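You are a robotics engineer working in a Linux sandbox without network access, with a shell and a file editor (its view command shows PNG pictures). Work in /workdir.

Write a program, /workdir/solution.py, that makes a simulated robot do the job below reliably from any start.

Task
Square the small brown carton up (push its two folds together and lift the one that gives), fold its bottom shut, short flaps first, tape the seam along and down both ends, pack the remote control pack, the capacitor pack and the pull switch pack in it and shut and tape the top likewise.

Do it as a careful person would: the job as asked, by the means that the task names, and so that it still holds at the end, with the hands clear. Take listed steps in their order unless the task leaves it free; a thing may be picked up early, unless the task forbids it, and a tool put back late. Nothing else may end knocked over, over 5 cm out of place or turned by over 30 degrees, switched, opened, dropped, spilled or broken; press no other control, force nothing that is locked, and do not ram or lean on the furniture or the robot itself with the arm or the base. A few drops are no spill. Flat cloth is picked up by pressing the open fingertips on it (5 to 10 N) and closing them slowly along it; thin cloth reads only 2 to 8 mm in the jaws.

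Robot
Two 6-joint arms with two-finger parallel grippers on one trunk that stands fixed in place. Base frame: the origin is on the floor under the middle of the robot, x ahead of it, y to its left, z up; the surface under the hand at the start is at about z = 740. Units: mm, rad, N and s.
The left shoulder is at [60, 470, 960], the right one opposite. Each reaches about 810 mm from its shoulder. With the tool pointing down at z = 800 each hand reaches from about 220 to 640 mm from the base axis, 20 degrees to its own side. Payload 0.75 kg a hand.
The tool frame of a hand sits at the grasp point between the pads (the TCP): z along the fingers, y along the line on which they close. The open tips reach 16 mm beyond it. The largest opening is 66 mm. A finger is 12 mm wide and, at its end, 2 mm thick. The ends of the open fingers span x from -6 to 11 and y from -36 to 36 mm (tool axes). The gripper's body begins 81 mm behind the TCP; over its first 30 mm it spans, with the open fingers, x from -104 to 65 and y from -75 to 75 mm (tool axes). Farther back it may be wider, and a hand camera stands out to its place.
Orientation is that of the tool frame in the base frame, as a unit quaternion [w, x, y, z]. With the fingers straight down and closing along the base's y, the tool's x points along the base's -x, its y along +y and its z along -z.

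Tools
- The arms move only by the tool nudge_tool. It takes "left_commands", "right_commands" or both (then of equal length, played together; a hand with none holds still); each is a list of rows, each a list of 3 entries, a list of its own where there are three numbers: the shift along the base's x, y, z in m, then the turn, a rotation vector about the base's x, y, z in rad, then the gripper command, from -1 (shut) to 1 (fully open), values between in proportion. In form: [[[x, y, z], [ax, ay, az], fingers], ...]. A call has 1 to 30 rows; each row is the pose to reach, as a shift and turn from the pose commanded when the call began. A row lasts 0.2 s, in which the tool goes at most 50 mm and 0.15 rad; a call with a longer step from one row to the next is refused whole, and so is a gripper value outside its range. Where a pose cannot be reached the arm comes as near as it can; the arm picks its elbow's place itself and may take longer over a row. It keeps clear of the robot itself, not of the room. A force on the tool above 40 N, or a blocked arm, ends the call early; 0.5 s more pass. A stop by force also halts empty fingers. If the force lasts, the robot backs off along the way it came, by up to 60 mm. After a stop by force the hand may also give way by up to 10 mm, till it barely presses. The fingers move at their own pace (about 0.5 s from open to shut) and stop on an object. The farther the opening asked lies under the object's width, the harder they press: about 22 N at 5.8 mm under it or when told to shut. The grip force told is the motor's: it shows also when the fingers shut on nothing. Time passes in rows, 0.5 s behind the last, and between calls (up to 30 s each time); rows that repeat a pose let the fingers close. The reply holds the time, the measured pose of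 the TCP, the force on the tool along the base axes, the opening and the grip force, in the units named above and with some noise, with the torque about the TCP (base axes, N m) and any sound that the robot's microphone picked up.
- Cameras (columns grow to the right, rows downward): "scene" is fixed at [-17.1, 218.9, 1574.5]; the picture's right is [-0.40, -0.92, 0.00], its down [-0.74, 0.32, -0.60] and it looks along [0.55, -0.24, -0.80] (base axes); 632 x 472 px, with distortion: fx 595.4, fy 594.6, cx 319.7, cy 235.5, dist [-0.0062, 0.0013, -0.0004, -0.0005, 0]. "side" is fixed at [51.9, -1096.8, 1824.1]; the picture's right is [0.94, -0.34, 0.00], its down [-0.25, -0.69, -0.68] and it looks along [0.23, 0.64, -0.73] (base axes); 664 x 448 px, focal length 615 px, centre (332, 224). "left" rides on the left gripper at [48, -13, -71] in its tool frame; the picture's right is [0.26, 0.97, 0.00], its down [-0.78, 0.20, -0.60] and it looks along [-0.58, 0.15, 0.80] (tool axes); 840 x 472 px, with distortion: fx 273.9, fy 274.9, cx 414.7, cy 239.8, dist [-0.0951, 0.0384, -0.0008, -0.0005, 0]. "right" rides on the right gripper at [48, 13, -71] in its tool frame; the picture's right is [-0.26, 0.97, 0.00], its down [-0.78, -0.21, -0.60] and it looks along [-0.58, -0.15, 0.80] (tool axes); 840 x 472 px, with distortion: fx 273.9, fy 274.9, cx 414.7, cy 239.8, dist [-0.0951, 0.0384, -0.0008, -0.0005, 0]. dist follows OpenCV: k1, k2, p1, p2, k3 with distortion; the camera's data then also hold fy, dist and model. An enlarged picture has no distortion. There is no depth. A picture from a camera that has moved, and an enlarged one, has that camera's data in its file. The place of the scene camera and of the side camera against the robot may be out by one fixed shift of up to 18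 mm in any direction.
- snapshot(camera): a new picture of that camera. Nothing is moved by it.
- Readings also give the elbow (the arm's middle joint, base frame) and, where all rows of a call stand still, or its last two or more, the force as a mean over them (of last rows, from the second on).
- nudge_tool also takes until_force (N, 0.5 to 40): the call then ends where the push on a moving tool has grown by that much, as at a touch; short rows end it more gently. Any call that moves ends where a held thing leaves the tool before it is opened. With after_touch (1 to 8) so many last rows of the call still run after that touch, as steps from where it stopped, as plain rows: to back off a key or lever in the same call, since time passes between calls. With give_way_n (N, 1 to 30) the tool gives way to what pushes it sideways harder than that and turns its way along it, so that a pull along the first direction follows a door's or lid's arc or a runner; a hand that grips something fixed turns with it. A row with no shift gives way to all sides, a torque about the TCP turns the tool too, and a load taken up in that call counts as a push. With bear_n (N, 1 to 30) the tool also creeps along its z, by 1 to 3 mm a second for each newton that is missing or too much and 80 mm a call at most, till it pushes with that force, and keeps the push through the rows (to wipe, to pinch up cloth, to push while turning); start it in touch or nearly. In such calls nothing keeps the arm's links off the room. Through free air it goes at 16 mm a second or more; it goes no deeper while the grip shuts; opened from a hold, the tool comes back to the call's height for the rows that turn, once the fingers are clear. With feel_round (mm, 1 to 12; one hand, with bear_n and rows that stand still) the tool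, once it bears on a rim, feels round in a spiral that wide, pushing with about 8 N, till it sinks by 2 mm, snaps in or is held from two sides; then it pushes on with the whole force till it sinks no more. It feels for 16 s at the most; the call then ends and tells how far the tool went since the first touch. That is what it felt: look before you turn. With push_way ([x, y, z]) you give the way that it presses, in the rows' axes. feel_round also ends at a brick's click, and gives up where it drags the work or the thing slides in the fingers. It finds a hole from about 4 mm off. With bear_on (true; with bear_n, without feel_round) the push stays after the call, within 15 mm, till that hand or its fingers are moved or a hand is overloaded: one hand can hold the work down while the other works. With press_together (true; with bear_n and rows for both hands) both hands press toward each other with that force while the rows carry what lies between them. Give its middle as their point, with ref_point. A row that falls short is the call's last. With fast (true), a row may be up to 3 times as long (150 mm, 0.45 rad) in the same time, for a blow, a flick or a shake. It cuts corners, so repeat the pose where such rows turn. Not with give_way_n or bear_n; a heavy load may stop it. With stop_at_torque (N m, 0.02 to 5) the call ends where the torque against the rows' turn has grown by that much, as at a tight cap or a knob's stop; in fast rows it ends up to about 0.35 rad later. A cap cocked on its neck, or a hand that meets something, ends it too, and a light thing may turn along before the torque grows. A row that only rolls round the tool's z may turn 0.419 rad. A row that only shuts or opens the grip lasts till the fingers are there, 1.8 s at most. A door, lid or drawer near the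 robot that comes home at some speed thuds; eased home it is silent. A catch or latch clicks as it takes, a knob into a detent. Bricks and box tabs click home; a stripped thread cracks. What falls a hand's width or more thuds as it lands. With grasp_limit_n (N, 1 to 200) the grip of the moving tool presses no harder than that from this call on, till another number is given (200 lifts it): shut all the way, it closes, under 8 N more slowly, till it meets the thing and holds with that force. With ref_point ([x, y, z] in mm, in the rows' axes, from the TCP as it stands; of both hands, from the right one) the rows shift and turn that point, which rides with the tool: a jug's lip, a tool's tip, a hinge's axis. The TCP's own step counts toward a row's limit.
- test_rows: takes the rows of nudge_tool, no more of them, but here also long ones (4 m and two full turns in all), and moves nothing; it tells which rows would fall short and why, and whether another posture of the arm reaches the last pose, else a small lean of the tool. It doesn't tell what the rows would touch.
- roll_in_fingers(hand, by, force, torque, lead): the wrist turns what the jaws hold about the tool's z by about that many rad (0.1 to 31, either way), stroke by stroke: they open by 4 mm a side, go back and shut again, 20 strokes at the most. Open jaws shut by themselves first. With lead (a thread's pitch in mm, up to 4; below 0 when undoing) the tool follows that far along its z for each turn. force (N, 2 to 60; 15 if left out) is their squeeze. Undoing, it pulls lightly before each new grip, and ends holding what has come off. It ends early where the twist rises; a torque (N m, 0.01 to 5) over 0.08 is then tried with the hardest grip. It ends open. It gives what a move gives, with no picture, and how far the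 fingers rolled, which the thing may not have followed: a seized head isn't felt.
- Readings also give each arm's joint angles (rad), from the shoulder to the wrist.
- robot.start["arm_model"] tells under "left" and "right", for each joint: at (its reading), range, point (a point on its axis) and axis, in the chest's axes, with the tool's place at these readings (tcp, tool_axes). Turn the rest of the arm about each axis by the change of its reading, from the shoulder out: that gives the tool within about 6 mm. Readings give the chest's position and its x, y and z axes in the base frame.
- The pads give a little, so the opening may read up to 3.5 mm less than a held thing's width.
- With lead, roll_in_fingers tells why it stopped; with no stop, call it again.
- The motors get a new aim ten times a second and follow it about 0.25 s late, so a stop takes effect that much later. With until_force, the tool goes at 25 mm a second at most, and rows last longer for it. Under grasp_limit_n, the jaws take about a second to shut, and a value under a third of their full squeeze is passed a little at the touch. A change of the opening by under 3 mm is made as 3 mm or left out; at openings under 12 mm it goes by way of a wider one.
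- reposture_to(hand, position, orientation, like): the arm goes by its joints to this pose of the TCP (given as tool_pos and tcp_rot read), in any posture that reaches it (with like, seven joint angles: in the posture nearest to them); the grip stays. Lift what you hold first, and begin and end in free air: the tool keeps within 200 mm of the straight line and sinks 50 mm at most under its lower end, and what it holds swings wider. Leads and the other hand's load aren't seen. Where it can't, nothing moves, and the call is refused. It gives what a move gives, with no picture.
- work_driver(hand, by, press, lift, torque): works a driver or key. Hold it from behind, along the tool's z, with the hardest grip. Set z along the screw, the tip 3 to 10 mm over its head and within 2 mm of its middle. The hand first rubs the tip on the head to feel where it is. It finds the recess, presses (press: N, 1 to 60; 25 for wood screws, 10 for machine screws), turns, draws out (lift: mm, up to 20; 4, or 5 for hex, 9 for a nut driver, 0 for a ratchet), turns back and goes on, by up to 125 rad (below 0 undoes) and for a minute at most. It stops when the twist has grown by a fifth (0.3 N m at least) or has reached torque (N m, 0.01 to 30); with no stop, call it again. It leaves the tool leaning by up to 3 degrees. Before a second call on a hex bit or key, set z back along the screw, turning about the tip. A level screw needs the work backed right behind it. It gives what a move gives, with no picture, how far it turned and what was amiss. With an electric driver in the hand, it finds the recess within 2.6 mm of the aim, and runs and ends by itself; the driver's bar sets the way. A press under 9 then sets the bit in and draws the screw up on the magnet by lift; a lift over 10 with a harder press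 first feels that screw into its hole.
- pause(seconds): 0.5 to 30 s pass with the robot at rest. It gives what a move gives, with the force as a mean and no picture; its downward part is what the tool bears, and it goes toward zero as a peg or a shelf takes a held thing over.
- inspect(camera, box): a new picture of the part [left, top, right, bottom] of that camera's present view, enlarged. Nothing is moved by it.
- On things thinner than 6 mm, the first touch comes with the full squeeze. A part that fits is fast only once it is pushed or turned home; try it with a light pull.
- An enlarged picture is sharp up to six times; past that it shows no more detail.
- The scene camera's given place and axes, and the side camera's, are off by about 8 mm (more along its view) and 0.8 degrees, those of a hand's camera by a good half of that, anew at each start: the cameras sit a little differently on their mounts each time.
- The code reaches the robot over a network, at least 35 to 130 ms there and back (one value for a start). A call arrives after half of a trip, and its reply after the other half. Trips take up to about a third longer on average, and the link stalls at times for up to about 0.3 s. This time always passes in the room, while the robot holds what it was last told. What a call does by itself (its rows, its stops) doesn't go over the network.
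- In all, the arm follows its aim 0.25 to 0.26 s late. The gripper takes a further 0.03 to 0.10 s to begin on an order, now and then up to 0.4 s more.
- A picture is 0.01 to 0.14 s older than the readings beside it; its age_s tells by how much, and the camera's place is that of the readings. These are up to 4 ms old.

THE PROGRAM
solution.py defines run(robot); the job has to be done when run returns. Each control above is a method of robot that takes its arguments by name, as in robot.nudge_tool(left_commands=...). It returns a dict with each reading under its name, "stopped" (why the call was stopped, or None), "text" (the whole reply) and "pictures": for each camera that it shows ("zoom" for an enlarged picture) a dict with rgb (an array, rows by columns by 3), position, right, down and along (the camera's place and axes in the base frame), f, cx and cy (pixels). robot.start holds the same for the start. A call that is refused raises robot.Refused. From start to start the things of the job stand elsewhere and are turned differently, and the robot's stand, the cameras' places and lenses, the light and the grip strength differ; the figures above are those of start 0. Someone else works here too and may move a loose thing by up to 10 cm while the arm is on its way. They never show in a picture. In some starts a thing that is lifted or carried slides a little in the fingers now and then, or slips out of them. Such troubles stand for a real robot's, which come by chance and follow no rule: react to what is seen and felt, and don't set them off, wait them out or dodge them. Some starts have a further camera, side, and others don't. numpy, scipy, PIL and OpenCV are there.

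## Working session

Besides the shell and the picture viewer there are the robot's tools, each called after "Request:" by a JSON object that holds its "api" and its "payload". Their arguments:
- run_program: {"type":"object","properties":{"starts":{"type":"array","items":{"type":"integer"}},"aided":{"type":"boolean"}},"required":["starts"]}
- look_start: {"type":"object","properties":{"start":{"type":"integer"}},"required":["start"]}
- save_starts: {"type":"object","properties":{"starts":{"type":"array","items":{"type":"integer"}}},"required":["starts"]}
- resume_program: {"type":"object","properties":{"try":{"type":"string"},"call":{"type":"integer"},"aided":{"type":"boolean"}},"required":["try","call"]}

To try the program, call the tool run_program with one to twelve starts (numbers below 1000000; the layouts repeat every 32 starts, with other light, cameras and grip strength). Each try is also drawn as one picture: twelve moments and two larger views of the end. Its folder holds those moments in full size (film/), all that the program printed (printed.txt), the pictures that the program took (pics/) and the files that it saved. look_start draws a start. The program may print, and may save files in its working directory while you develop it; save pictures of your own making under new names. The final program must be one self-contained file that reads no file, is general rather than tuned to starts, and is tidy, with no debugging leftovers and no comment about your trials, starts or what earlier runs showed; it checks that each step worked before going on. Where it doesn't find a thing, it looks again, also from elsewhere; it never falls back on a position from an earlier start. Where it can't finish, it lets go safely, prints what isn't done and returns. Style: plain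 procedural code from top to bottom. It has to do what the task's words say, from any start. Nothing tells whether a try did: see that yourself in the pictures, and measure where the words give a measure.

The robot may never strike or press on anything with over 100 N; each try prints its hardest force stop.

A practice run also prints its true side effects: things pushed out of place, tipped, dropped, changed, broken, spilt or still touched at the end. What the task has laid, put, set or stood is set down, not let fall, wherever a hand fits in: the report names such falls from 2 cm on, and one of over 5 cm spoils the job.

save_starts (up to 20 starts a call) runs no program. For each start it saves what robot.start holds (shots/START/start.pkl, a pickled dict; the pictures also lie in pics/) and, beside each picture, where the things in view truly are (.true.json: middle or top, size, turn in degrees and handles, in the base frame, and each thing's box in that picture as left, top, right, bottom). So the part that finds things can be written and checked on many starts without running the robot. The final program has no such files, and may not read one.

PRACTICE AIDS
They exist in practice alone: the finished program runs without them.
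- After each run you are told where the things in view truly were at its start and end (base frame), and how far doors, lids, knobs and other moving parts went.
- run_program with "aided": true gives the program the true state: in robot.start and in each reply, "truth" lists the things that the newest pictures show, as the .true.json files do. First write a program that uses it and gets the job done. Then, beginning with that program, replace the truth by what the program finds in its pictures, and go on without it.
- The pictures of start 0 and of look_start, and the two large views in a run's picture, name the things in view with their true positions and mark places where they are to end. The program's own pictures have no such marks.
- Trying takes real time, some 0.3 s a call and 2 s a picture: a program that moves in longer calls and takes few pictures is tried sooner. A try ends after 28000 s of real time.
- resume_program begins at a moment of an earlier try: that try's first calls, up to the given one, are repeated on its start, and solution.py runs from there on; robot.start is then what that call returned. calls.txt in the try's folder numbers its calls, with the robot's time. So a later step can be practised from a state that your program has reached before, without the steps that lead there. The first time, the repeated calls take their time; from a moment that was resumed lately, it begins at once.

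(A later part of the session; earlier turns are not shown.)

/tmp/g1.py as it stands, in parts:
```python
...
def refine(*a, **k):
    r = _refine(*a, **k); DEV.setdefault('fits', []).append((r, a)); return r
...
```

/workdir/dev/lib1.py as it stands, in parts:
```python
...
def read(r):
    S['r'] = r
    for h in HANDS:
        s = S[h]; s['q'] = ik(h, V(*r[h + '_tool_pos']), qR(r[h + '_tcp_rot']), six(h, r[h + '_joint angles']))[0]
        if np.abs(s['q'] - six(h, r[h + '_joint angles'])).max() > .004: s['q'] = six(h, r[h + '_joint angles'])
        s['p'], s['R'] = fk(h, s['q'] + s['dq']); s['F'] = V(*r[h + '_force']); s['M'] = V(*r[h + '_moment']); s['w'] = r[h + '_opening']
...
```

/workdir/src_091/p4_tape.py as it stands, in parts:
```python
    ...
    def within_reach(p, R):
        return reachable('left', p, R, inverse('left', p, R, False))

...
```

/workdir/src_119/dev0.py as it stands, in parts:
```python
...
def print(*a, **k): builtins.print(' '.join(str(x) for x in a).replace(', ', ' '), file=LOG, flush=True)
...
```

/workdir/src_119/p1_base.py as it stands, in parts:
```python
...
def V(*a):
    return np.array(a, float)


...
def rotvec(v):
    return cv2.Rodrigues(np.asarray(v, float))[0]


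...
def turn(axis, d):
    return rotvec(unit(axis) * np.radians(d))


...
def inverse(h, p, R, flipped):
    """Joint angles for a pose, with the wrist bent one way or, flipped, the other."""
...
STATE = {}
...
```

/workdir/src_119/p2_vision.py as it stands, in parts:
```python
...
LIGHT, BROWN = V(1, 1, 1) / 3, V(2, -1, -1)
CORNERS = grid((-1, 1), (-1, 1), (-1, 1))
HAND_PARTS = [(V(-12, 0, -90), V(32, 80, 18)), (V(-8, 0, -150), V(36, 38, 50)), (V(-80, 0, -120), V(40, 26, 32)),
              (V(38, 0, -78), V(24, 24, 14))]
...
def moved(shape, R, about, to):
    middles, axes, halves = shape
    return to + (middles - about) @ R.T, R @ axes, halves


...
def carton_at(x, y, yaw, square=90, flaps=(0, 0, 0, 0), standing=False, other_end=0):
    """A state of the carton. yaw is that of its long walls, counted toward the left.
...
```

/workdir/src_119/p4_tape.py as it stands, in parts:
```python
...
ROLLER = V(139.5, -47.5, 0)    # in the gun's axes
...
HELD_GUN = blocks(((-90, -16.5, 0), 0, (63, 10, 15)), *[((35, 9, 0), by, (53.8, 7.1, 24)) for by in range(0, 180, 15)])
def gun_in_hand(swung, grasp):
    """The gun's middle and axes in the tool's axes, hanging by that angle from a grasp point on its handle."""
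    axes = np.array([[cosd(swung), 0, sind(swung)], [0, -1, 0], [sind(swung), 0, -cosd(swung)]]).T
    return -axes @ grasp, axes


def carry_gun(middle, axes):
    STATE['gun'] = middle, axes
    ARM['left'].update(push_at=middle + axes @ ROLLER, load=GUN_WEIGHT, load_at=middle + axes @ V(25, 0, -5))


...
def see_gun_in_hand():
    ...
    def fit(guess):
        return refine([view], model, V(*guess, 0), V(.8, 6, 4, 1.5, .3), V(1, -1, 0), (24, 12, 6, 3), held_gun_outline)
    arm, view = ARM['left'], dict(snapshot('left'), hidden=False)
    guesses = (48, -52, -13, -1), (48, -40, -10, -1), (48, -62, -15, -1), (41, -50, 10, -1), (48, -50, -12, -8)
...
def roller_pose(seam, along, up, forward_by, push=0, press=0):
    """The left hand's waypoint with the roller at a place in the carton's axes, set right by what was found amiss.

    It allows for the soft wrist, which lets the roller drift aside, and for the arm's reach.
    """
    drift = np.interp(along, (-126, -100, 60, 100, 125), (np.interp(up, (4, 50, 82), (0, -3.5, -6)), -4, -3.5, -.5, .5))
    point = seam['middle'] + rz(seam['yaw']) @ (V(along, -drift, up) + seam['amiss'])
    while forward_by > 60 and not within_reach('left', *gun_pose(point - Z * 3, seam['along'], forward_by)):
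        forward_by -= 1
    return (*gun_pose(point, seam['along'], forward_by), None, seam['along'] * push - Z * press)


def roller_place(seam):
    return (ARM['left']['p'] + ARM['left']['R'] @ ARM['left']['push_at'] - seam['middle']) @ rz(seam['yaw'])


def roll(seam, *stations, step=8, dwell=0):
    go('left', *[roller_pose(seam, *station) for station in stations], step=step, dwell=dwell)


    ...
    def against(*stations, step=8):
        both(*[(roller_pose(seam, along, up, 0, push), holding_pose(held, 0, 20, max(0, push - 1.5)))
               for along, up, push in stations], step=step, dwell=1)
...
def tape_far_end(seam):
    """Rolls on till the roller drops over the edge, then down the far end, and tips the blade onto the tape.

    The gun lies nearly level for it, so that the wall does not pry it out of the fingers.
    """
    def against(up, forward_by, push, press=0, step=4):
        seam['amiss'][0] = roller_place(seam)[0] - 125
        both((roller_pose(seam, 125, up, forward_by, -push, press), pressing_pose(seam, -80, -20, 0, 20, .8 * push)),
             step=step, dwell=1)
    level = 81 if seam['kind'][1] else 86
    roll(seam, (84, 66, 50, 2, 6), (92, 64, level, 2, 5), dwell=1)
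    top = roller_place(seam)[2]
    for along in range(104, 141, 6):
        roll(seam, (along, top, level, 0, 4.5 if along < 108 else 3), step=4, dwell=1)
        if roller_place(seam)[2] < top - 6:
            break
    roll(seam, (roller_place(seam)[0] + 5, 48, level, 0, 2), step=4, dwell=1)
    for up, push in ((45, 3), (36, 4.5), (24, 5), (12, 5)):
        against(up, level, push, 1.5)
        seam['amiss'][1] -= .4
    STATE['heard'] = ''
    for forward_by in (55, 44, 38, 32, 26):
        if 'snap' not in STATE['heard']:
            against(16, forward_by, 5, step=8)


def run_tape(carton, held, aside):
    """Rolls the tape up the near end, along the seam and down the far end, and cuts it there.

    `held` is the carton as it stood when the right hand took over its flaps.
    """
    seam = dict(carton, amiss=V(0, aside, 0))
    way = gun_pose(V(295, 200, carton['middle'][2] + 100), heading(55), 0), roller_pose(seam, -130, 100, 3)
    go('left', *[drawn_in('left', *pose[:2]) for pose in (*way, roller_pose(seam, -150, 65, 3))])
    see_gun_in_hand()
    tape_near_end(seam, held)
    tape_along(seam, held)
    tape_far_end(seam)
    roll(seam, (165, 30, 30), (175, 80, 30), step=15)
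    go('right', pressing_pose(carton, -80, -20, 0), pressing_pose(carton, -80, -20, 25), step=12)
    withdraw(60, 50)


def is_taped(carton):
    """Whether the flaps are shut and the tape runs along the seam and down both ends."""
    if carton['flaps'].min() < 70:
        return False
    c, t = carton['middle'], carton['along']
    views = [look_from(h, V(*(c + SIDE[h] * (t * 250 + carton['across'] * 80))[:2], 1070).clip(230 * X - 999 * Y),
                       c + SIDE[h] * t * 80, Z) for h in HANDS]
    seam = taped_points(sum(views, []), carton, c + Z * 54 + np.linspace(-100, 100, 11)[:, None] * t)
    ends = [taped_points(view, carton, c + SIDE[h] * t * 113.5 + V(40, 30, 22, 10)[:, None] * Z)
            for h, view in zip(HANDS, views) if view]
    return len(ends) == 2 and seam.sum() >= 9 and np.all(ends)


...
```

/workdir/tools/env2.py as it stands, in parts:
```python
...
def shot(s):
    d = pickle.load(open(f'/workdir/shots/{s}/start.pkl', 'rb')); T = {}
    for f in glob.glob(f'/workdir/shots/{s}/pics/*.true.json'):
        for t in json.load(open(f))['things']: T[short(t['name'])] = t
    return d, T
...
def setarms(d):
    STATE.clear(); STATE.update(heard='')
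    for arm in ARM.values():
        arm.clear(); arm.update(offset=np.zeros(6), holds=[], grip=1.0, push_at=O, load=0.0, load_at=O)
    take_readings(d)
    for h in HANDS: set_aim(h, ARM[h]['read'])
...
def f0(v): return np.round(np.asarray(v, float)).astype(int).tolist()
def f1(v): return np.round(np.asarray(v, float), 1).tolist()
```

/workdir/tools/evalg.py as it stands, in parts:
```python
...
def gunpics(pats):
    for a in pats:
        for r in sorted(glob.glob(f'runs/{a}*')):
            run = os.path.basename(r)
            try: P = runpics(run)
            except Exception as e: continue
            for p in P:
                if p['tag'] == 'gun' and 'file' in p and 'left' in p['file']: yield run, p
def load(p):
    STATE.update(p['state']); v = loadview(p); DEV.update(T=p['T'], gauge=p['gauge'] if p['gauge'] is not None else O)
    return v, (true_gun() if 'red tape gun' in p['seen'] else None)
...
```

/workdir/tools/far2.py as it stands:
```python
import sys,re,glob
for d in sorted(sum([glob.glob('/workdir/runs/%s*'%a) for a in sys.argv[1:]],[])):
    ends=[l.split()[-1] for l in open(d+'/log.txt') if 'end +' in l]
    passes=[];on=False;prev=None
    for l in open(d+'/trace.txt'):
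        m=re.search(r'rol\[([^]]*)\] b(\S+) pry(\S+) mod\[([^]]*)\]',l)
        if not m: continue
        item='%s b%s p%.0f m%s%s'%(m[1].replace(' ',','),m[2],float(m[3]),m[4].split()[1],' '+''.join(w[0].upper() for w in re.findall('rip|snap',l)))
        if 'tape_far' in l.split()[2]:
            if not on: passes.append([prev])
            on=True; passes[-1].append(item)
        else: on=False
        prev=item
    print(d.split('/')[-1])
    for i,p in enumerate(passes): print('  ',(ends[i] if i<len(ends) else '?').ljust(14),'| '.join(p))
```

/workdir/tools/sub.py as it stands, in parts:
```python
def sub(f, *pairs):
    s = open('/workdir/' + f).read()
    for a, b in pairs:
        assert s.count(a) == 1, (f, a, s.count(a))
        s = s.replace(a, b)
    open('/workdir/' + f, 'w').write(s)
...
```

```bash
cd /workdir; cat tools/evalg.py; cat src/x12.py; cat src/x13.py; cat src/dev1.py | head -150; nproc
```

```text
exec(open('/workdir/tools/env2.py').read())
def gunpics(pats):
    for a in pats:
        for r in sorted(glob.glob(f'runs/{a}*')):
            run = os.path.basename(r)
            try: P = runpics(run)
            except Exception as e: continue
            for p in P:
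                if p['tag'] == 'gun' and 'file' in p and 'left' in p['file']: yield run, p
def load(p):
    STATE.update(p['state']); v = loadview(p); DEV.update(T=p['T'], gauge=p['gauge'] if p['gauge'] is not None else O)
    return v, (true_gun() if 'red tape gun' in p['seen'] else None)
if __name__ == '__main__':
    exec(os.environ.get('P',''))
    _refine = refine
    def refine(*a, **k):
        r = _refine(*a, **k); DEV.setdefault('fits', []).append(r); return r
    E = []; ims = []
    for run, p in gunpics([a for a in sys.argv[1:] if a[0] == '0']):
        v, t = load(p); DEV['fits'] = []; snapshot = lambda h: v
        try: see_gun_in_hand(); ok = True
        except RuntimeError: ok = False
        x, met, ed = max(DEV['fits'], key=lambda f: f[1]); m, g = STATE['gun']
        if t is None: continue
        off = (m + g @ ROLLER - t[0] - t[1] @ ROLLER) @ g
        if ok: E.append(np.r_[off, p['step'] == 'run_tape', met])
        if 'v' in sys.argv or not ok or abs(off[2]) > 11: print(run, p['n'], p['step'][:4], 'met %.2f' % met, f1(x), 'off', f0(off), '|', gun_words(*t))
    E = np.array(E)
    for k in (0, 1): print(k, (E[:, 3] == k).sum(), 'mean', E[E[:, 3] == k, :3].mean(0), 'sd', E[E[:, 3] == k, :3].std(0), 'met', np.percentile(E[E[:, 3] == k, 4], (0, 10, 50)))
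_run_tape2 = run_tape
def run_tape(*a):
    DEV['passes'] = DEV.get('passes', 0) + 1
    r = call('pause', seconds=.5); print('    grip', r['left_gripper_force'], r['left_opening'], 'offsets', f1(np.degrees(ARM['left']['offset'])))
    return _run_tape2(*a)
_work_till = work_till
def work_till(done, act, what, tries=4):
    return _work_till(done, act, what, 2 if what == 'tape the seam' and STATE['carton']['kind'][1] else tries)
def main(robot):
    del JOB[4]
    _run(robot)
def gun_pose(roller, way, forward_by):
    middle, axes = STATE['gun']
    nose, axle = -Z * cosd(forward_by) - way * sind(forward_by), np.cross(Z, way)
    gun = np.column_stack([nose, np.cross(axle, nose), axle]) @ ry(np.interp(forward_by, (15, 45), (0, DEV.get('twist', 0))))
    R = gun @ axes.T
    return roller - gun @ ROLLER - R @ middle, R
def tape_far_end(seam):
    def against(up, forward_by, push, press=0, step=4):
        seam['amiss'][0] = roller_place(seam)[0] - 125
        both((roller_pose(seam, 125, up, forward_by, -push, press), pressing_pose(seam, -80, -20, 0, 20, .8 * push)),
             step=step, dwell=1)
    level = 81
    if DEV['late']:
        roll(seam, (98, 66, 40, 2, 6), dwell=1)
        roll(seam, (96, 66, 45, 0, 3), (96, 64, level, 0, 3), dwell=1)
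    else:
        roll(seam, (84, 66, 50, 2, 6), (92, 64, level, 2, 5), dwell=1)
    top = roller_place(seam)[2]
    for along in range(104, 141, 6):
        roll(seam, (along, top, level, 0, 4.5 if along < 108 and not DEV['late'] else 3), step=4, dwell=1)
        if roller_place(seam)[2] < top - 6:
            break
    roll(seam, (roller_place(seam)[0] + 5, 48, level, 0, 2), step=4, dwell=1)
    for up, push in ((45, 3), (36, 4.5), (24, 5), (12, 5)):
        against(up, level, push, 1.5)
        seam['amiss'][1] -= .4
    STATE['heard'] = ''
    for forward_by in (55, 44, 38, 32, 26):
        if 'snap' not in STATE['heard']:
            against(16, forward_by, 5, step=8)
def main(robot):
    def tests():
        place = taping_place(see_carton())
        bring_to(place, drag, 10, 3.5)
        work_till(lambda carton: carton['fit'][SHORT_FLAPS].min() > 77, fold_short_flaps, 'fold the short flaps')
        carton = see_carton()
        fold_long_flaps(carton)
        shut = see_carton(['left'])
        take_gun()
        for i, (twist, late) in enumerate(((8, 0), (8, 1), (12, 1), (4, 1), (0, 1), (0, 0))):
            DEV.update(twist=twist, late=late); print('TEST twist', twist, 'late', late)
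            if i:
                go('right', holding_pose(shut, 60)); go('right', holding_pose(shut, 5), holding_pose(shut, 0, 20), step=15)
                t = true_carton(); shut = carton = carton_like(shut, np.r_[t['fit'][:3] + keep, shut['fit'][3:]])
            else: keep = shut['fit'][:3] - true_carton()['fit'][:3]
            try: run_tape(shut, carton, 0)
            except RuntimeError as e: print('trouble', e); break
            go('left', gun_pose(V(370, 280, shut['middle'][2] + 145), Y, 0), by_joints=True)
        put_gun_back()
    del JOB[2:]
    JOB.append(('tests', tests))
    _run(robot)
# ---- dev: truth logs, marks at each step, truth as a fallback for vision
def _c(n): return V(*DEV['T'][n]['centre'])
def true_carton(T=None, seen=None, gauge=None):
    T = T or DEV['T']; c = lambda n: V(*T[n]['centre'])
    try: a, b, f, k = c('c left wall'), c('c right wall'), c('c'), c('c back wall')
    except KeyError: return None
    mid = (a + b + f + k) / 4; t = a - b; t *= np.sign(t[1] + .3*t[0]); yaw = np.degrees(np.arctan2(t[1], t[0])); v = k - f
    w = V(*T['c left wall']['axis']); standing = abs(w[2]) > .7
    if standing: sq = (np.degrees(np.arctan2(v[1], v[0])) - yaw) % 180
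    else: sq = np.degrees(np.arctan2(abs(v[2]), -np.sign(v[2]) * v @ unit(t)))
    if not standing and abs(v[2]) < 20: sq = T['c left wall']['now']
    up = Z if standing else -np.cross(unit(t), Z); ends = {}
    for e in ('top', 'bottom'):
        fl = {n: T[n] for n in T if n.startswith('c ') and n.endswith(e)}
        ends[bool((np.mean([V(*x['pivot']) for x in fl.values()], 0) - mid) @ up > 0)] = fl
    if len(ends) < 2: return None
    other = np.mean([x['now'] for x in ends[False].values()])
    m = carton_at(*mid[:2], yaw, sq, (0,)*4, standing, 90 if other > 45 else 0); hinge = m['shape'][0][0::3]
    flaps = [0]*4
    for n, x in ends[True].items(): flaps[norm(hinge - c({'left': 'c left wall', 'right': 'c right wall', 'front': 'c', 'back': 'c back wall'}[n.split()[1]]), axis=1).argmin()] = x['now']
    g = DEV.get('gauge', O) if gauge is None else gauge
    out = carton_like(m, np.r_[mid[:2] + g[:2], yaw + g[2], sq, flaps]); out['dz'] = mid[2] - m['middle'][2]; out['other'] = [round(x['now']) for x in ends[False].values()]
    return out
def true_thing(name):
    t = DEV['T'].get('red tape gun' if name == GUN else name)
    return None if t is None else np.r_[V(*t['centre'][:2], t['yaw']) + DEV.get('gauge', O), 0]
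def true_gun():
    t = DEV['T']['red tape gun']; s = ARM['left']; c = V(*t['centre']); d = V(*t['handles'][0]) - c
    R0 = s['R'] @ gun_in_hand(40, O)[1]
    def res(w):
        R = rotvec(w) @ R0
        return np.r_[R @ V(-93.6, -16.5, 0) - d, 2*(np.degrees(np.arccos(np.clip(R[2, 2], -1, 1))) - t['tilt']), 80*np.cross(R[:, 0], heading(t['yaw']))[2], .5*w]
    R = rotvec(least_squares(res, V(.01, .01, .01)).x) @ R0
    return s['R'].T @ (c + DEV.get('gauge', O) * (1, 1, 0) - s['p']), s['R'].T @ R
def gun_words(m, g): return 'beta %.0f pry %.1f lean %.1f tcp %s roller %s' % (np.degrees(np.arctan2(g[2, 0], -g[2, 2])), np.degrees(np.arcsin(g[1, 0])), np.degrees(np.arcsin(g[1, 2])), f1(-g.T @ m), f0(m + g @ ROLLER))
_survey = survey
def survey():
    ok = _survey()
    if ok and DEV['T']:
        t = true_carton(gauge=O) or STATE['carton']; DEV['gauge'] = STATE['carton']['fit'][:3] - t['fit'][:3]
        print('survey', f0(STATE['carton']['fit'][:3]), 'gauge', f1(DEV['gauge']), 'edge', STATE['edge'], *[f0(wrap(p[:4] - true_thing(n), 180)) for n, p in STATE['things'].items() if true_thing(n) is not None])
    return ok
_see_carton, _fit_carton = see_carton, fit_carton
TRUST = False
def fit_carton(views, guesses):
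    c, met = _fit_carton(views, guesses); DEV['met'] = met
    if met <= .6: print('    poor look', f0(c['fit']), round(met, 2))
    return c, met
def see_carton(hands=HANDS):
    new = bool(STATE['guesses']); DEV['tag'] = 'carton'; c = _see_carton(hands); DEV['tag'] = None
    if new:
        t = true_carton() if DEV['T'] else None
        print('    carton', f0(c['fit']), 'm%.2f' % DEV['met'], *(['| off', f0(c['fit'] - t['fit']), 'dz', round(t['dz'])] if t and (np.any(np.abs(c['fit'] - t['fit']) > V(5, 5, 3, 4, 9, 9, 9, 9)) or abs(t['dz']) > 4) else []))
    return c
_see_gun = see_gun_in_hand
def see_gun_in_hand():
    DEV['tag'] = 'gun'; _see_gun(); DEV['tag'] = None
    m, g = STATE['gun']; t = true_gun() if 'red tape gun' in DEV['seen'] else None
    print('    gun', round(np.degrees(np.arctan2(g[2, 0], -g[2, 2]))), f0(-g.T @ m), *(['off', f0((m + g @ ROLLER - t[0] - t[1] @ ROLLER) @ g)] if t else []))
_taped_points = taped_points
def taped_points(views, carton, points):
    r = _taped_points(views, carton, points)
    if len(points) > 5: print('    seam', r.sum())
    else: print('    end', '+-'[int((points[0] - carton['middle']) @ carton['along'] < 0)], ''.join('.#'[int(x)] for x in _taped_points(views, carton, points[0] + (7 - np.arange(14) * 5)[:, None] * Z)))
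    return r
_shows_pack = shows_pack
def shows_pack(view, carton, name):
    r = _shows_pack(view, carton, name); t = DEV['T'].get(name)
    print('    in carton', r, *([f0((V(*t['centre']) - carton['middle']) @ rz(carton['yaw']))] if t else [])); return r
TRACE = open('trace.txt', 'w'); _call1 = call
def call(name, **k):
    import sys
    r = _call1(name, **k); f = sys._getframe(1); where = ''
    while f and not where:
        if f.f_code.co_name == DEV.get('step') or f.f_code.co_name.startswith('tape_'): where = '%s+%d' % (f.f_code.co_name[:12], f.f_lineno - f.f_code.co_firstlineno)
        f = f.f_back
    if where and name != 'snapshot':
        t = true_carton() if DEV['T'] else None; s = '%d %d %s' % (DEV['n'], DEV['clock'], where)
        for h in HANDS:
            if h + '_commands' in k or k.get('hand') == h or name == 'pause': s += ' %s%s F%s w%.0f' % (h[0], f0(ARM[h]['p']), f0(ARM[h]['force']), ARM[h]['opening'])
        if t: s += ' c%s z%d' % (f0(t['fit']), round(t['middle'][2] + t['dz']))
        if 'gun' in STATE and 'red tape gun' in DEV['seen'] and t:
            m, g = true_gun(); s += ' rol%s b%.0f' % (f0((ARM['left']['p'] + ARM['left']['R'] @ (m + g @ ROLLER) - t['middle']) @ rz(t['yaw'])), np.degrees(np.arctan2(g[2, 0], -g[2, 2])))
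            P = lambda p, R: f0((p + R @ ARM['left']['push_at'] - t['middle']) @ rz(t['yaw']))
            s += ' pry%.1f mod%s aim%s' % (np.degrees(np.arcsin(g[1, 0])), P(ARM['left']['p'], ARM['left']['R']), P(ARM['left']['aim_p'], ARM['left']['aim_R']))
        if DEV.get('step') == 'fetch_gun' and 'red tape gun' in DEV['seen']: g = DEV['T']['red tape gun']; s += ' GUN%s y%d t%d' % (f0(g['centre']), g['yaw'], g['tilt'])
        s += ' '.join(l[6:] for l in r['text'].split('\n') if l.startswith('heard'))
        builtins.print(s.replace(', ', ' '), file=TRACE, flush=True)
    return r
def _wrap(name):
    f = globals()[name]
    def g(*a, **k):
        DEV['k'] = DEV.get('k', 0) + 1; n = '%02d' % DEV['k']
        pickle.dump((ARM, {k: v for k, v in STATE.items() if k not in ('robot', 'troubles')}, {k: v for k, v in DEV.items() if k != 'pics'}), open(n + '.pkl', 'wb'))
        print(n, name, 'call', DEV['n'], 't', round(DEV['clock']), *[f0(x) if isinstance(x, np.ndarray) else x for x in a if isinstance(x, (np.ndarray, str, int))])
        DEV['step'] = name
        try: return f(*a, **k)
        finally: dump()
    globals()[name] = g
for _n in 'slide_flat open_carton quarter_turn shove drag fold_short_flaps spread_long_flaps fold_long_flaps take_gun run_tape put_gun_back fetch_gun pack lay_down stroke_pack back_off'.split(): _wrap(_n)
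_run = run
def run_from(robot, f, first, last=6, before=None):
    resume(robot, f); STATE['troubles'] = RuntimeError, robot.Refused; DEV['k'] -= 1
    try:
        if before: before()
        for what, step in JOB[first:last]: step()
    except STATE['troubles'] as e: print('Stopped:', e); back_off()
    for h in HANDS: park(h)
_find_thing = find_thing
def find_thing(name, *a, **k):
    try: r = _find_thing(name, *a, **k)
    except RuntimeError: r = None
    t = DEV['T'].get('red tape gun' if name == GUN else name)
    if t and (r is None or name != GUN or STATE.get('gun_astray') or abs(r[3]) > 1): print('    found', name[:4], None if r is None else f0(r), 'true', f0(t['centre']), round(t['yaw']), 't%d' % t.get('tilt', 0))
    if r is None: raise RuntimeError('the %s is not to be seen' % name)
    return r
def run(robot):
    import traceback
    try: main(robot)
    except Exception: print(traceback.format_exc())
    print('END call', DEV['n'], 't', round(DEV['clock']), 'real', round(time.time() - DEV['t0'])); dump()
def main(robot): _run(robot)
2
```

```bash
cd /workdir; cat > /tmp/g2.py <<'EOF'
exec(open('/workdir/tools/env2.py').read())
import time
G = pickle.load(open('/tmp/gunpics.pkl','rb'))
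def hanging(x):
    middle, axes = gun_in_hand(x[0], V(x[1], -17, x[2]))
    askew = rotvec(axes @ np.radians([x[3], 0, x[4]]))
    return askew @ middle, askew @ axes
def doit(view, arm, colour, loose):
    def model(x, view):
        middle, axes = hanging(x)
        return moved(HELD_GUN, arm['R'] @ axes, O, arm['p'] + arm['R'] @ middle)
    def fit(guess):
        return refine([view], model, V(*guess, 0), V(.8, 6, 4, 1.5, .3), colour, (24, 12, 6, 3), held_gun_outline, loose)
    guesses = (48, -52, -13, -1), (48, -40, -10, -1), (48, -62, -15, -1), (41, -50, 10, -1), (48, -50, -12, -8)
    return max(map(fit, guesses), key=lambda result: result[1])[:2]
variants = eval(sys.argv[1])
for colour, loose in variants:
    t0=time.time(); E=[]
    for run, n, step, view, t, arm in G:
        if t is None: continue
        view = dict(view, hidden=False, features={})
        x, met = doit(view, arm, V(*colour), loose)
        m, g = hanging(x); off = (m + g @ ROLLER - t[0] - t[1] @ ROLLER) @ g
        tb = np.degrees(np.arctan2(t[1][2, 0], -t[1][2, 2]))
        E.append(np.r_[off, met, x[2], tb, step=='run_tape'])
    E=np.array(E); good = E[:,5]>45
    print(colour, loose, 'n', len(E), good.sum(), 'mean', E[good,:3].mean(0), 'sd', E[good,:3].std(0), 'max', np.abs(E[good,:3]).max(0), 'met', np.percentile(E[good,3],(0,2,10,50)), 'x2>3', (E[good,4]>3).sum(), 'bad', [f1(e[3:6]) for e in E[~good]], round(time.time()-t0), flush=True)
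EOF
(timeout 500 python /tmp/g2.py "[((1,-1,0),0),((1,0,-1),0),((1,-.5,-.5),0)]" > /tmp/o1.txt 2>&1 &) ; timeout 500 python /tmp/g2.py "[((2,-1,-1),0),((1,-1,0),.3),((2,-1,-1),.4)]"; sleep 5; cat /tmp/o1.txt
```

```text
(2, -1, -1) 0 n 219 218 mean [ 1.86  0.9  -0.66] sd [1.84 2.77 4.01] max [ 9.75 16.08 10.94] met [0.25 0.44 0.53 0.63] x2>3 1 bad [[0.7, 10.6, 39.8]] 40
(1, -1, 0) 0.3 n 219 218 mean [ 1.49  0.49 -0.56] sd [1.92 2.77 3.74] max [11.54 16.73 10.06] met [0.21 0.44 0.53 0.64] x2>3 1 bad [[0.6, 10.4, 39.8]] 38
(2, -1, -1) 0.4 n 219 218 mean [ 1.78  0.93 -0.66] sd [1.73 2.81 4.  ] max [ 9.85 16.06 10.82] met [0.28 0.5  0.57 0.66] x2>3 1 bad [[0.7, 10.5, 39.8]] 37
(1, -1, 0) 0 n 219 218 mean [ 1.5   0.25 -0.49] sd [1.94 2.79 3.74] max [ 9.96 16.1  11.2 ] met [0.18 0.3  0.43 0.56] x2>3 1 bad [[0.6, 10.5, 39.8]] 38
(1, 0, -1) 0 n 219 218 mean [ 1.66  0.78 -0.64] sd [1.82 2.76 4.1 ] max [10.17 16.76 14.01] met [0.21 0.39 0.48 0.59] x2>3 0 bad [[0.6, 10.6, 39.8]] 38
(1, -0.5, -0.5) 0 n 219 218 mean [ 1.75  0.54 -0.63] sd [2.   2.79 3.94] max [12.27 16.11 13.51] met [0.2  0.36 0.48 0.58] x2>3 1 bad [[0.6, 10.5, 39.8]] 37
```

```bash
cd /workdir; cat >> /tmp/g2.py <<'EOF'
    names=[(r,n,s) for r,n,s,v,t,a in G if t is not None]
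    for i in np.argsort(E[:,3])[:6]: print(names[i], f1(E[i]))
    for i in np.flatnonzero((E[:,4]>3)|(np.abs(E[:,:3]).max(1)>9)): print('  *', names[i], f1(E[i]))
EOF
(timeout 500 python /tmp/g2.py "[((1,-1,0),.4)]" > /tmp/o1.txt 2>&1 &) ; timeout 500 python /tmp/g2.py "[((2,-1,-1),.4)]"; sleep 5; cat /tmp/o1.txt
```

```text
(2, -1, -1) 0.4 n 219 218 mean [ 1.78  0.93 -0.66] sd [1.73 2.81 4.  ] max [ 9.85 16.06 10.82] met [0.28 0.5  0.57 0.66] x2>3 1 bad [[0.7, 10.5, 39.8]] 36
('121_start200', 197, 'run_tape') [-5.1, 16.1, 1.4, 0.3, 8.3, 47.5, 1.0]
('121_start42', 198, 'run_tape') [7.8, 12.4, -3.6, 0.3, -10.2, 47.9, 1.0]
('121_start172', 198, 'run_tape') [9.9, 13.3, -6.6, 0.4, -10.7, 46.7, 1.0]
('121_start202', 196, 'run_tape') [6.9, 7.1, -1.9, 0.5, -10.6, 48.0, 1.0]
('121_start202', 226, 'run_tape') [6.4, 6.1, -1.1, 0.5, -11.7, 47.6, 1.0]
('120_start42', 165, 'take_gun') [-1.0, 0.9, 2.2, 0.5, -13.8, 48.6, 0.0]
  * ('086_start35', 514, 'take_gun') [0.7, -1.7, -9.0, 0.7, -12.3, 46.1, 0.0]
  * ('086_start52', 156, 'take_gun') [1.2, 2.8, -10.1, 0.7, -14.8, 46.1, 0.0]
  * ('086_start52', 299, 'take_gun') [1.5, 2.7, -10.5, 0.6, -12.6, 46.3, 0.0]
  * ('091_start87', 159, 'take_gun') [0.0, -0.1, -10.8, 0.8, -14.6, 46.1, 0.0]
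  * ('092_start34', 431, 'take_gun') [1.7, 0.2, -6.1, 0.7, 10.5, 39.8, 0.0]
  * ('121_start172', 198, 'run_tape') [9.9, 13.3, -6.6, 0.4, -10.7, 46.7, 1.0]
  * ('121_start200', 197, 'run_tape') [-5.1, 16.1, 1.4, 0.3, 8.3, 47.5, 1.0]
  * ('121_start42', 198, 'run_tape') [7.8, 12.4, -3.6, 0.3, -10.2, 47.9, 1.0]
(1, -1, 0) 0.4 n 219 218 mean [ 1.43  0.54 -0.49] sd [1.89 2.75 3.88] max [10.95 16.73  9.99] met [0.23 0.42 0.53 0.65] x2>3 0 bad [[0.6, 10.4, 39.8]] 35
('121_start200', 197, 'run_tape') [-6.1, 16.7, -4.2, 0.2, -9.0, 47.5, 1.0]
('121_start42', 198, 'run_tape') [7.7, 12.5, -3.2, 0.2, -10.2, 47.9, 1.0]
('121_start172', 198, 'run_tape') [10.9, 13.3, -5.1, 0.3, -11.4, 46.7, 1.0]
('121_start202', 226, 'run_tape') [6.4, 6.3, -0.9, 0.4, -11.6, 47.6, 1.0]
('121_start202', 196, 'run_tape') [7.0, 7.0, -2.4, 0.4, -10.3, 48.0, 1.0]
('091_start74', 157, 'run_tape') [2.9, 3.6, -1.2, 0.4, -14.9, 46.3, 1.0]
  * ('086_start52', 156, 'take_gun') [0.8, 2.3, -9.3, 0.7, -15.1, 46.1, 0.0]
  * ('091_start87', 159, 'take_gun') [-0.1, -0.2, -10.0, 0.7, -14.5, 46.1, 0.0]
  * ('092_start34', 431, 'take_gun') [1.8, -0.3, -6.6, 0.6, 10.4, 39.8, 0.0]
  * ('095_start103', 424, 'run_tape') [-1.7, -0.5, 9.7, 0.6, -12.1, 50.1, 1.0]
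  * ('121_start172', 198, 'run_tape') [10.9, 13.3, -5.1, 0.3, -11.4, 46.7, 1.0]
  * ('121_start200', 197, 'run_tape') [-6.1, 16.7, -4.2, 0.2, -9.0, 47.5, 1.0]
  * ('121_start42', 198, 'run_tape') [7.7, 12.5, -3.2, 0.2, -10.2, 47.9, 1.0]
```

```bash
cd /workdir; ls runs | tail -20; for r in runs/120_start172 runs/120_start42; do echo $r; cat $r/log.txt | tail -22; python tools/far2.py $(basename $r); done
```

```text
117_start152
117_start160
117_start162
117_start164
118_start164
119_start170
119_start171
119_start172
119_start173
119_start175
119_start176
120_start171
120_start172
120_start204
120_start42
121_start172
121_start200
121_start201
121_start202
121_start42
runs/120_start172
29 run_tape call 551 t 1102 0
    gun 47 [-56 -17 -12] off [5 -1 -3]
30 put_gun_back call 577 t 1160
    carton [354 1 42 90 87 90 87 90] m0.96
    seam 9
    end + ........######
    end - ##############
31 fold_long_flaps call 595 t 1194
    carton [354 1 42 90 86 90 85 90] m0.87
32 take_gun call 610 t 1220
    gun 48 [-52 -17 -16] off [-2 1 1]
    grip 22.3 21.8 offsets [0.2 -0.2 -0.2 -0.4 -0.4 2.4]
33 run_tape call 627 t 1251 -4
    gun 48 [-56 -17 -13] off [4 -2 -3]
34 put_gun_back call 653 t 1308
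    carton [355 3 42 90 87 90 87 90] m0.96
    seam 9
    end + ........######
    end - ##############
Stopped: could not tape the seam. Not done: shut and tape its top.
35 back_off call 671 t 1343
END call 679 t 1354 real 1383
120_start172
   .............. 72,3,68 b45 p-4 m-1 | 97,12,69 b43 p-6 m1 | 99,10,70 b44 p-7 m0 R| 107,11,68 b43 p-6 m-1 | 116,10,66 b44 p-6 m0 | 125,9,59 b44 p-5 m-1 | 131,10,35 b42 p1 m-1 | 136,10,31 b42 p1 m-2 | 129,14,30 b41 p1 m0 | 129,20,17 b38 p2 m-2 | 131,43,-6 b29 p5 m-2 | 133,59,-18 b23 p5 m-3 | 132,61,1 b22 p8 m-2 S
   .............. 73,1,68 b45 p-4 m-4 | 97,6,70 b44 p-6 m-3 | 100,7,70 b44 p-7 m-5 R| 106,7,68 b44 p-6 m-5 | 120,5,62 b44 p-5 m-4 | 133,15,36 b40 p1 m-4 | 140,18,30 b38 p1 m-6 | 131,20,29 b38 p1 m-6 | 132,42,3 b29 p4 m-5 | 133,57,-10 b23 p5 m-6 | 133,61,-18 b21 p5 m-8 | 132,64,4 b20 p7 m-7 | 136,64,9 b19 p9 m-9 S
   .............. 83,10,68 b46 p-2 m4 | 100,17,69 b45 p-5 m6 R| 104,15,70 b45 p-6 m5 | 119,18,62 b44 p-4 m4 | 122,17,61 b44 p-4 m4 | 131,17,41 b44 p-0 m4 | 137,18,37 b44 p-0 m5 | 128,19,40 b43 p-1 m4 | 128,22,24 b42 p1 m3 | 129,29,11 b39 p2 m2 | 130,43,-7 b34 p3 m2 | 130,60,8 b27 p6 m2 | 134,59,12 b26 p8 m-1 S
   ###########... 82,5,68 b46 p-1 m1 | 98,8,69 b46 p-5 m0 | 102,8,68 b46 p-4 m0 R| 110,9,68 b45 p-4 m-1 | 127,6,47 b47 p-1 m1 | 132,5,39 b47 p-1 m1 | 128,5,38 b46 p-0 m-1 R| 128,5,28 b46 p-0 m-1 R| 128,5,18 b46 p0 m-2 | 127,3,8 b46 p-0 m-3 R| 128,15,1 b41 p6 m-2 | 129,16,5 b40 p7 m-4 S
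   ........###### 82,7,67 b47 p-2 m1 | 99,12,67 b45 p-4 m3 R| 101,13,67 b45 p-4 m3 | 108,11,69 b45 p-5 m2 | 122,10,60 b46 p-3 m2 | 127,9,47 b46 p-1 m2 | 134,10,37 b46 p-0 m2 | 127,9,39 b45 p-0 m1 | 128,19,21 b42 p3 m1 | 130,40,-1 b34 p5 m2 | 131,56,-18 b28 p7 m1 | 131,57,-4 b27 p9 m1 S
   ........###### 78,1,68 b47 p-2 m-3 | 97,5,69 b46 p-5 m0 | 98,4,69 b46 p-6 m-1 R| 104,4,69 b46 p-6 m-1 | 115,5,67 b46 p-6 m-1 | 126,3,45 b47 p-1 m-1 | 133,3,37 b46 p-0 m-2 | 127,2,37 b46 p1 m-2 | 127,9,23 b44 p1 m-2 | 129,28,-2 b36 p5 m-4 | 130,35,-16 b33 p6 m-4 | 129,47,-4 b30 p8 m-2 S
runs/120_start42
    carton [352 -2 93 91 83 90 84 90] m0.84
11 quarter_turn call 225 t 436 90 0 90 0 20
    carton [354 -8 93 88 88 90 88 90] m0.78 | off [1 -5 0 -2 -2 0 -2 0] dz 0
12 quarter_turn call 242 t 469 0 -90 90 30 25
    carton [354 -9 93 91 2 0 -1 0] m0.84
13 drag call 259 t 502 [354 0 42]
    carton [356 1 40 90 0 -6 0 0] m0.73
14 fold_short_flaps call 276 t 527 0
    carton [354 2 41 89 0 82 -3 83] m0.89
15 fold_long_flaps call 292 t 571
    carton [357 -2 41 91 89 89 87 90] m0.87
16 take_gun call 307 t 599
    gun 48 [-46 -17 -13] off [-2 1 6]
    grip 19.7 21.8 offsets [-0.2 0.1 -0.3 1.3 0.0 3.4]
17 run_tape call 325 t 630 0
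    gun 48 [-49 -17 -12] off [1 -2 5]
18 put_gun_back call 351 t 686
    carton [360 -1 42 90 83 89 83 90] m0.64
    seam 11
    end + ##############
    end - ##############
END call 371 t 722 real 726
120_start42
   ############.. 78,-3,68 b47 p-1 m-3 | 95,0,67 b47 p-4 m-1 | 98,-1,68 b47 p-4 m-1 R| 106,-4,69 b47 p-4 m-2 | 116,-2,65 b47 p-4 m-2 | 127,-6,50 b48 p-1 m-2 | 132,-5,42 b48 p-1 m-2 | 127,-7,41 b48 p-0 m-3 R| 127,-8,31 b48 p-0 m-5 R| 127,-9,21 b48 p-0 m-5 | 126,-12,11 b48 p-0 m-7 R| 124,-6,1 b47 p5 m-5 | 125,-7,2 b47 p6 m-6 S
   ############## 78,-2,67 b47 p-2 m-3 | 94,0,69 b47 p-4 m-2 | 96,-3,68 b47 p-4 m-3 R| 105,-2,67 b47 p-3 m-3 | 110,-2,68 b47 p-4 m-3 | 127,-4,53 b48 p-1 m-2 | 133,-7,43 b48 p-1 m-3 | 128,-7,40 b48 p0 m-3 R| 127,-5,28 b48 p-0 m-3 R| 127,-8,21 b48 p0 m-5 | 127,-9,8 b48 p0 m-6 R| 125,-4,0 b47 p6 m-3 SR
```

```bash
cd /workdir; python - <<'EOF'
exec(open('/workdir/tools/sub.py').read())
sub('src/p4_tape.py',
("""        return refine([view], model, V(*guess, 0), V(.8, 6, 4, 1.5, .3), V(1, -1, 0), (24, 12, 6, 3), held_gun_outline)
""","""        return refine([view], model, V(*guess, 0), V(.8, 6, 4, 1.5, .3), BROWN, (24, 12, 6, 3), held_gun_outline, .4)
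"""),
("seam.sum() >= 9", "seam.sum() >= 7"),
("""def gun_pose(roller, way, forward_by):
    \"\"\"The left hand's pose with the roller at a point, the nose down and the handle leaning along `way`.\"\"\"
""","""def gun_pose(roller, way, forward_by, cant=0):
    \"\"\"The left hand's pose with the roller at a point and the handle leaning along `way`, canted about it.\"\"\"
"""),
("    gun = np.column_stack([nose, np.cross(axle, nose), axle])\n", "    gun = turn(way, cant) @ np.column_stack([nose, np.cross(axle, nose), axle])\n"),
("""    while forward_by > 60 and not within_reach('left', *gun_pose(point - Z * 3, seam['along'], forward_by)):
        forward_by -= 1
    return (*gun_pose(point, seam['along'], forward_by), None, seam['along'] * push - Z * press)
""","""    way, cant = seam['along'], seam['cant']
    while forward_by > 60 and not within_reach('left', *gun_pose(point - Z * 3, way, forward_by, cant)):
        forward_by -= 1
    return (*gun_pose(point, way, forward_by, cant), None, way * push - Z * press)
"""),
("""    The gun lies nearly level for it, so that the wall does not pry it out of the fingers.
""","""    The gun lies nearly level for it, so that the wall does not pry it out of the fingers, and a little canted, so that
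    its weight keeps it against the hand.
"""),
("""    roll(seam, (roller_place(seam)[0] + 5, 48, level, 0, 2), step=4, dwell=1)
    for up, push in ((45, 3), (36, 4.5), (24, 5), (12, 5)):
        against(up, level, push, 1.5)
        seam['amiss'][1] -= .4
    STATE['heard'] = ''
""","""    clear = roller_place(seam)[0] + 5
    roll(seam, (clear, 48, level, 0, 2), step=4)
    seam['cant'] = 12
    roll(seam, (clear, 48, 88, 0, 2), dwell=1)
    for up, push in ((45, 3), (36, 4.5), (24, 5), (12, 5)):
        against(up, 88, push, 1.5)
        seam['amiss'][1] -= .4
    STATE['heard'], seam['cant'] = '', 0
"""),
("seam = dict(carton, amiss=V(0, aside, 0))", "seam = dict(carton, amiss=V(0, aside, 0), cant=0)"),
)
EOF
cat > /tmp/r1.py <<'EOF'
exec(open('/workdir/tools/env2.py').read())
d,T=shot(0); setarms(d)
carry_gun(*gun_in_hand(48, V(-52,-17,-13)))
for other in (0,90):
  for y in (-40,0,40):
    c = carton_at(354,y,42+y/8,90,(90,)*4,True,other)
    out=[]
    for cant in (0,12):
        for up in (48,12):
            p = c['middle']+c['along']*127+Z*(up-3)
            fb=95
            while not within_reach('left',*gun_pose(p,c['along'],fb,cant)) and fb>50: fb-=1
            P,R=gun_pose(p,c['along'],min(fb,88),cant)
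            low=min((P+(m+CORNERS*h)@R.T)[:,2].min() for m,h in HAND_PARTS)
            out.append((cant,up,fb,round(low)))
    print(other,y,out, f0(np.degrees(inverse('left',P,R,False))))
EOF
python /tmp/r1.py; grep -n "def taping_place" -A12 src/p3_steps.py; cat tools/far2.py
```

```text
0 -40 [(0, 48, 71, 940), (0, 12, 75, 887), (12, 48, 50, 1030), (12, 12, 50, 994)] [-23, 62, 11, -50, 89, -2]
0 0 [(0, 48, 95, 870), (0, 12, 95, 834), (12, 48, 95, 872), (12, 12, 95, 836)] [-8, 62, 49, -81, 86, 13]
0 40 [(0, 48, 95, 870), (0, 12, 95, 834), (12, 48, 95, 872), (12, 12, 95, 836)] [-2, 53, 68, -82, 85, 23]
90 -40 [(0, 48, 75, 849), (0, 12, 72, 826), (12, 48, 50, 956), (12, 12, 50, 920)] [-23, 64, 20, -51, 82, 7]
90 0 [(0, 48, 91, 796), (0, 12, 85, 772), (12, 48, 94, 799), (12, 12, 86, 772)] [-8, 70, 46, -81, 84, 19]
90 40 [(0, 48, 95, 796), (0, 12, 94, 760), (12, 48, 95, 799), (12, 12, 95, 763)] [-2, 62, 65, -82, 84, 29]
145:def taping_place(carton):
146-    """Where the carton, its seam slanting from the left arm to the right, leaves room to take the gun.
147-
148-    Once it stands on its taped bottom it is so low that the gun's nose must also keep off the robot's stand.
149-    """
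150-    def merit(place):
151-        shape = carton_at(*place, 90, (45, 90, 45, 90), *carton['kind'])['shape']
152-        return min(clearance(hand, [shape]), 18) + place[1] / 4
153-    hand = np.vstack([hand_points(*gun_grasp(STATE['things'][GUN], up)) for up in (0, 40, 80)])
154-    x, y, yaw = (354, 0, 42) if carton['kind'][1] else (333, 20, 41)
155-    return max((V(max(x - d / 3, STATE['edge'] + 95), y - d, yaw - d / 8) for d in range(0, 36, 5)), key=merit)
156-
157-
import sys,re,glob
for d in sorted(sum([glob.glob('/workdir/runs/%s*'%a) for a in sys.argv[1:]],[])):
    ends=[l.split()[-1] for l in open(d+'/log.txt') if 'end +' in l]
    passes=[];on=False;prev=None
    for l in open(d+'/trace.txt'):
        m=re.search(r'rol\[([^]]*)\] b(\S+) pry(\S+) mod\[([^]]*)\]',l)
        if not m: continue
        item='%s b%s p%.0f m%s%s'%(m[1].replace(' ',','),m[2],float(m[3]),m[4].split()[1],' '+''.join(w[0].upper() for w in re.findall('rip|snap',l)))
        if 'tape_far' in l.split()[2]:
            if not on: passes.append([prev])
            on=True; passes[-1].append(item)
        else: on=False
        prev=item
    print(d.split('/')[-1])
    for i,p in enumerate(passes): print('  ',(ends[i] if i<len(ends) else '?').ljust(14),'| '.join(p))
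```

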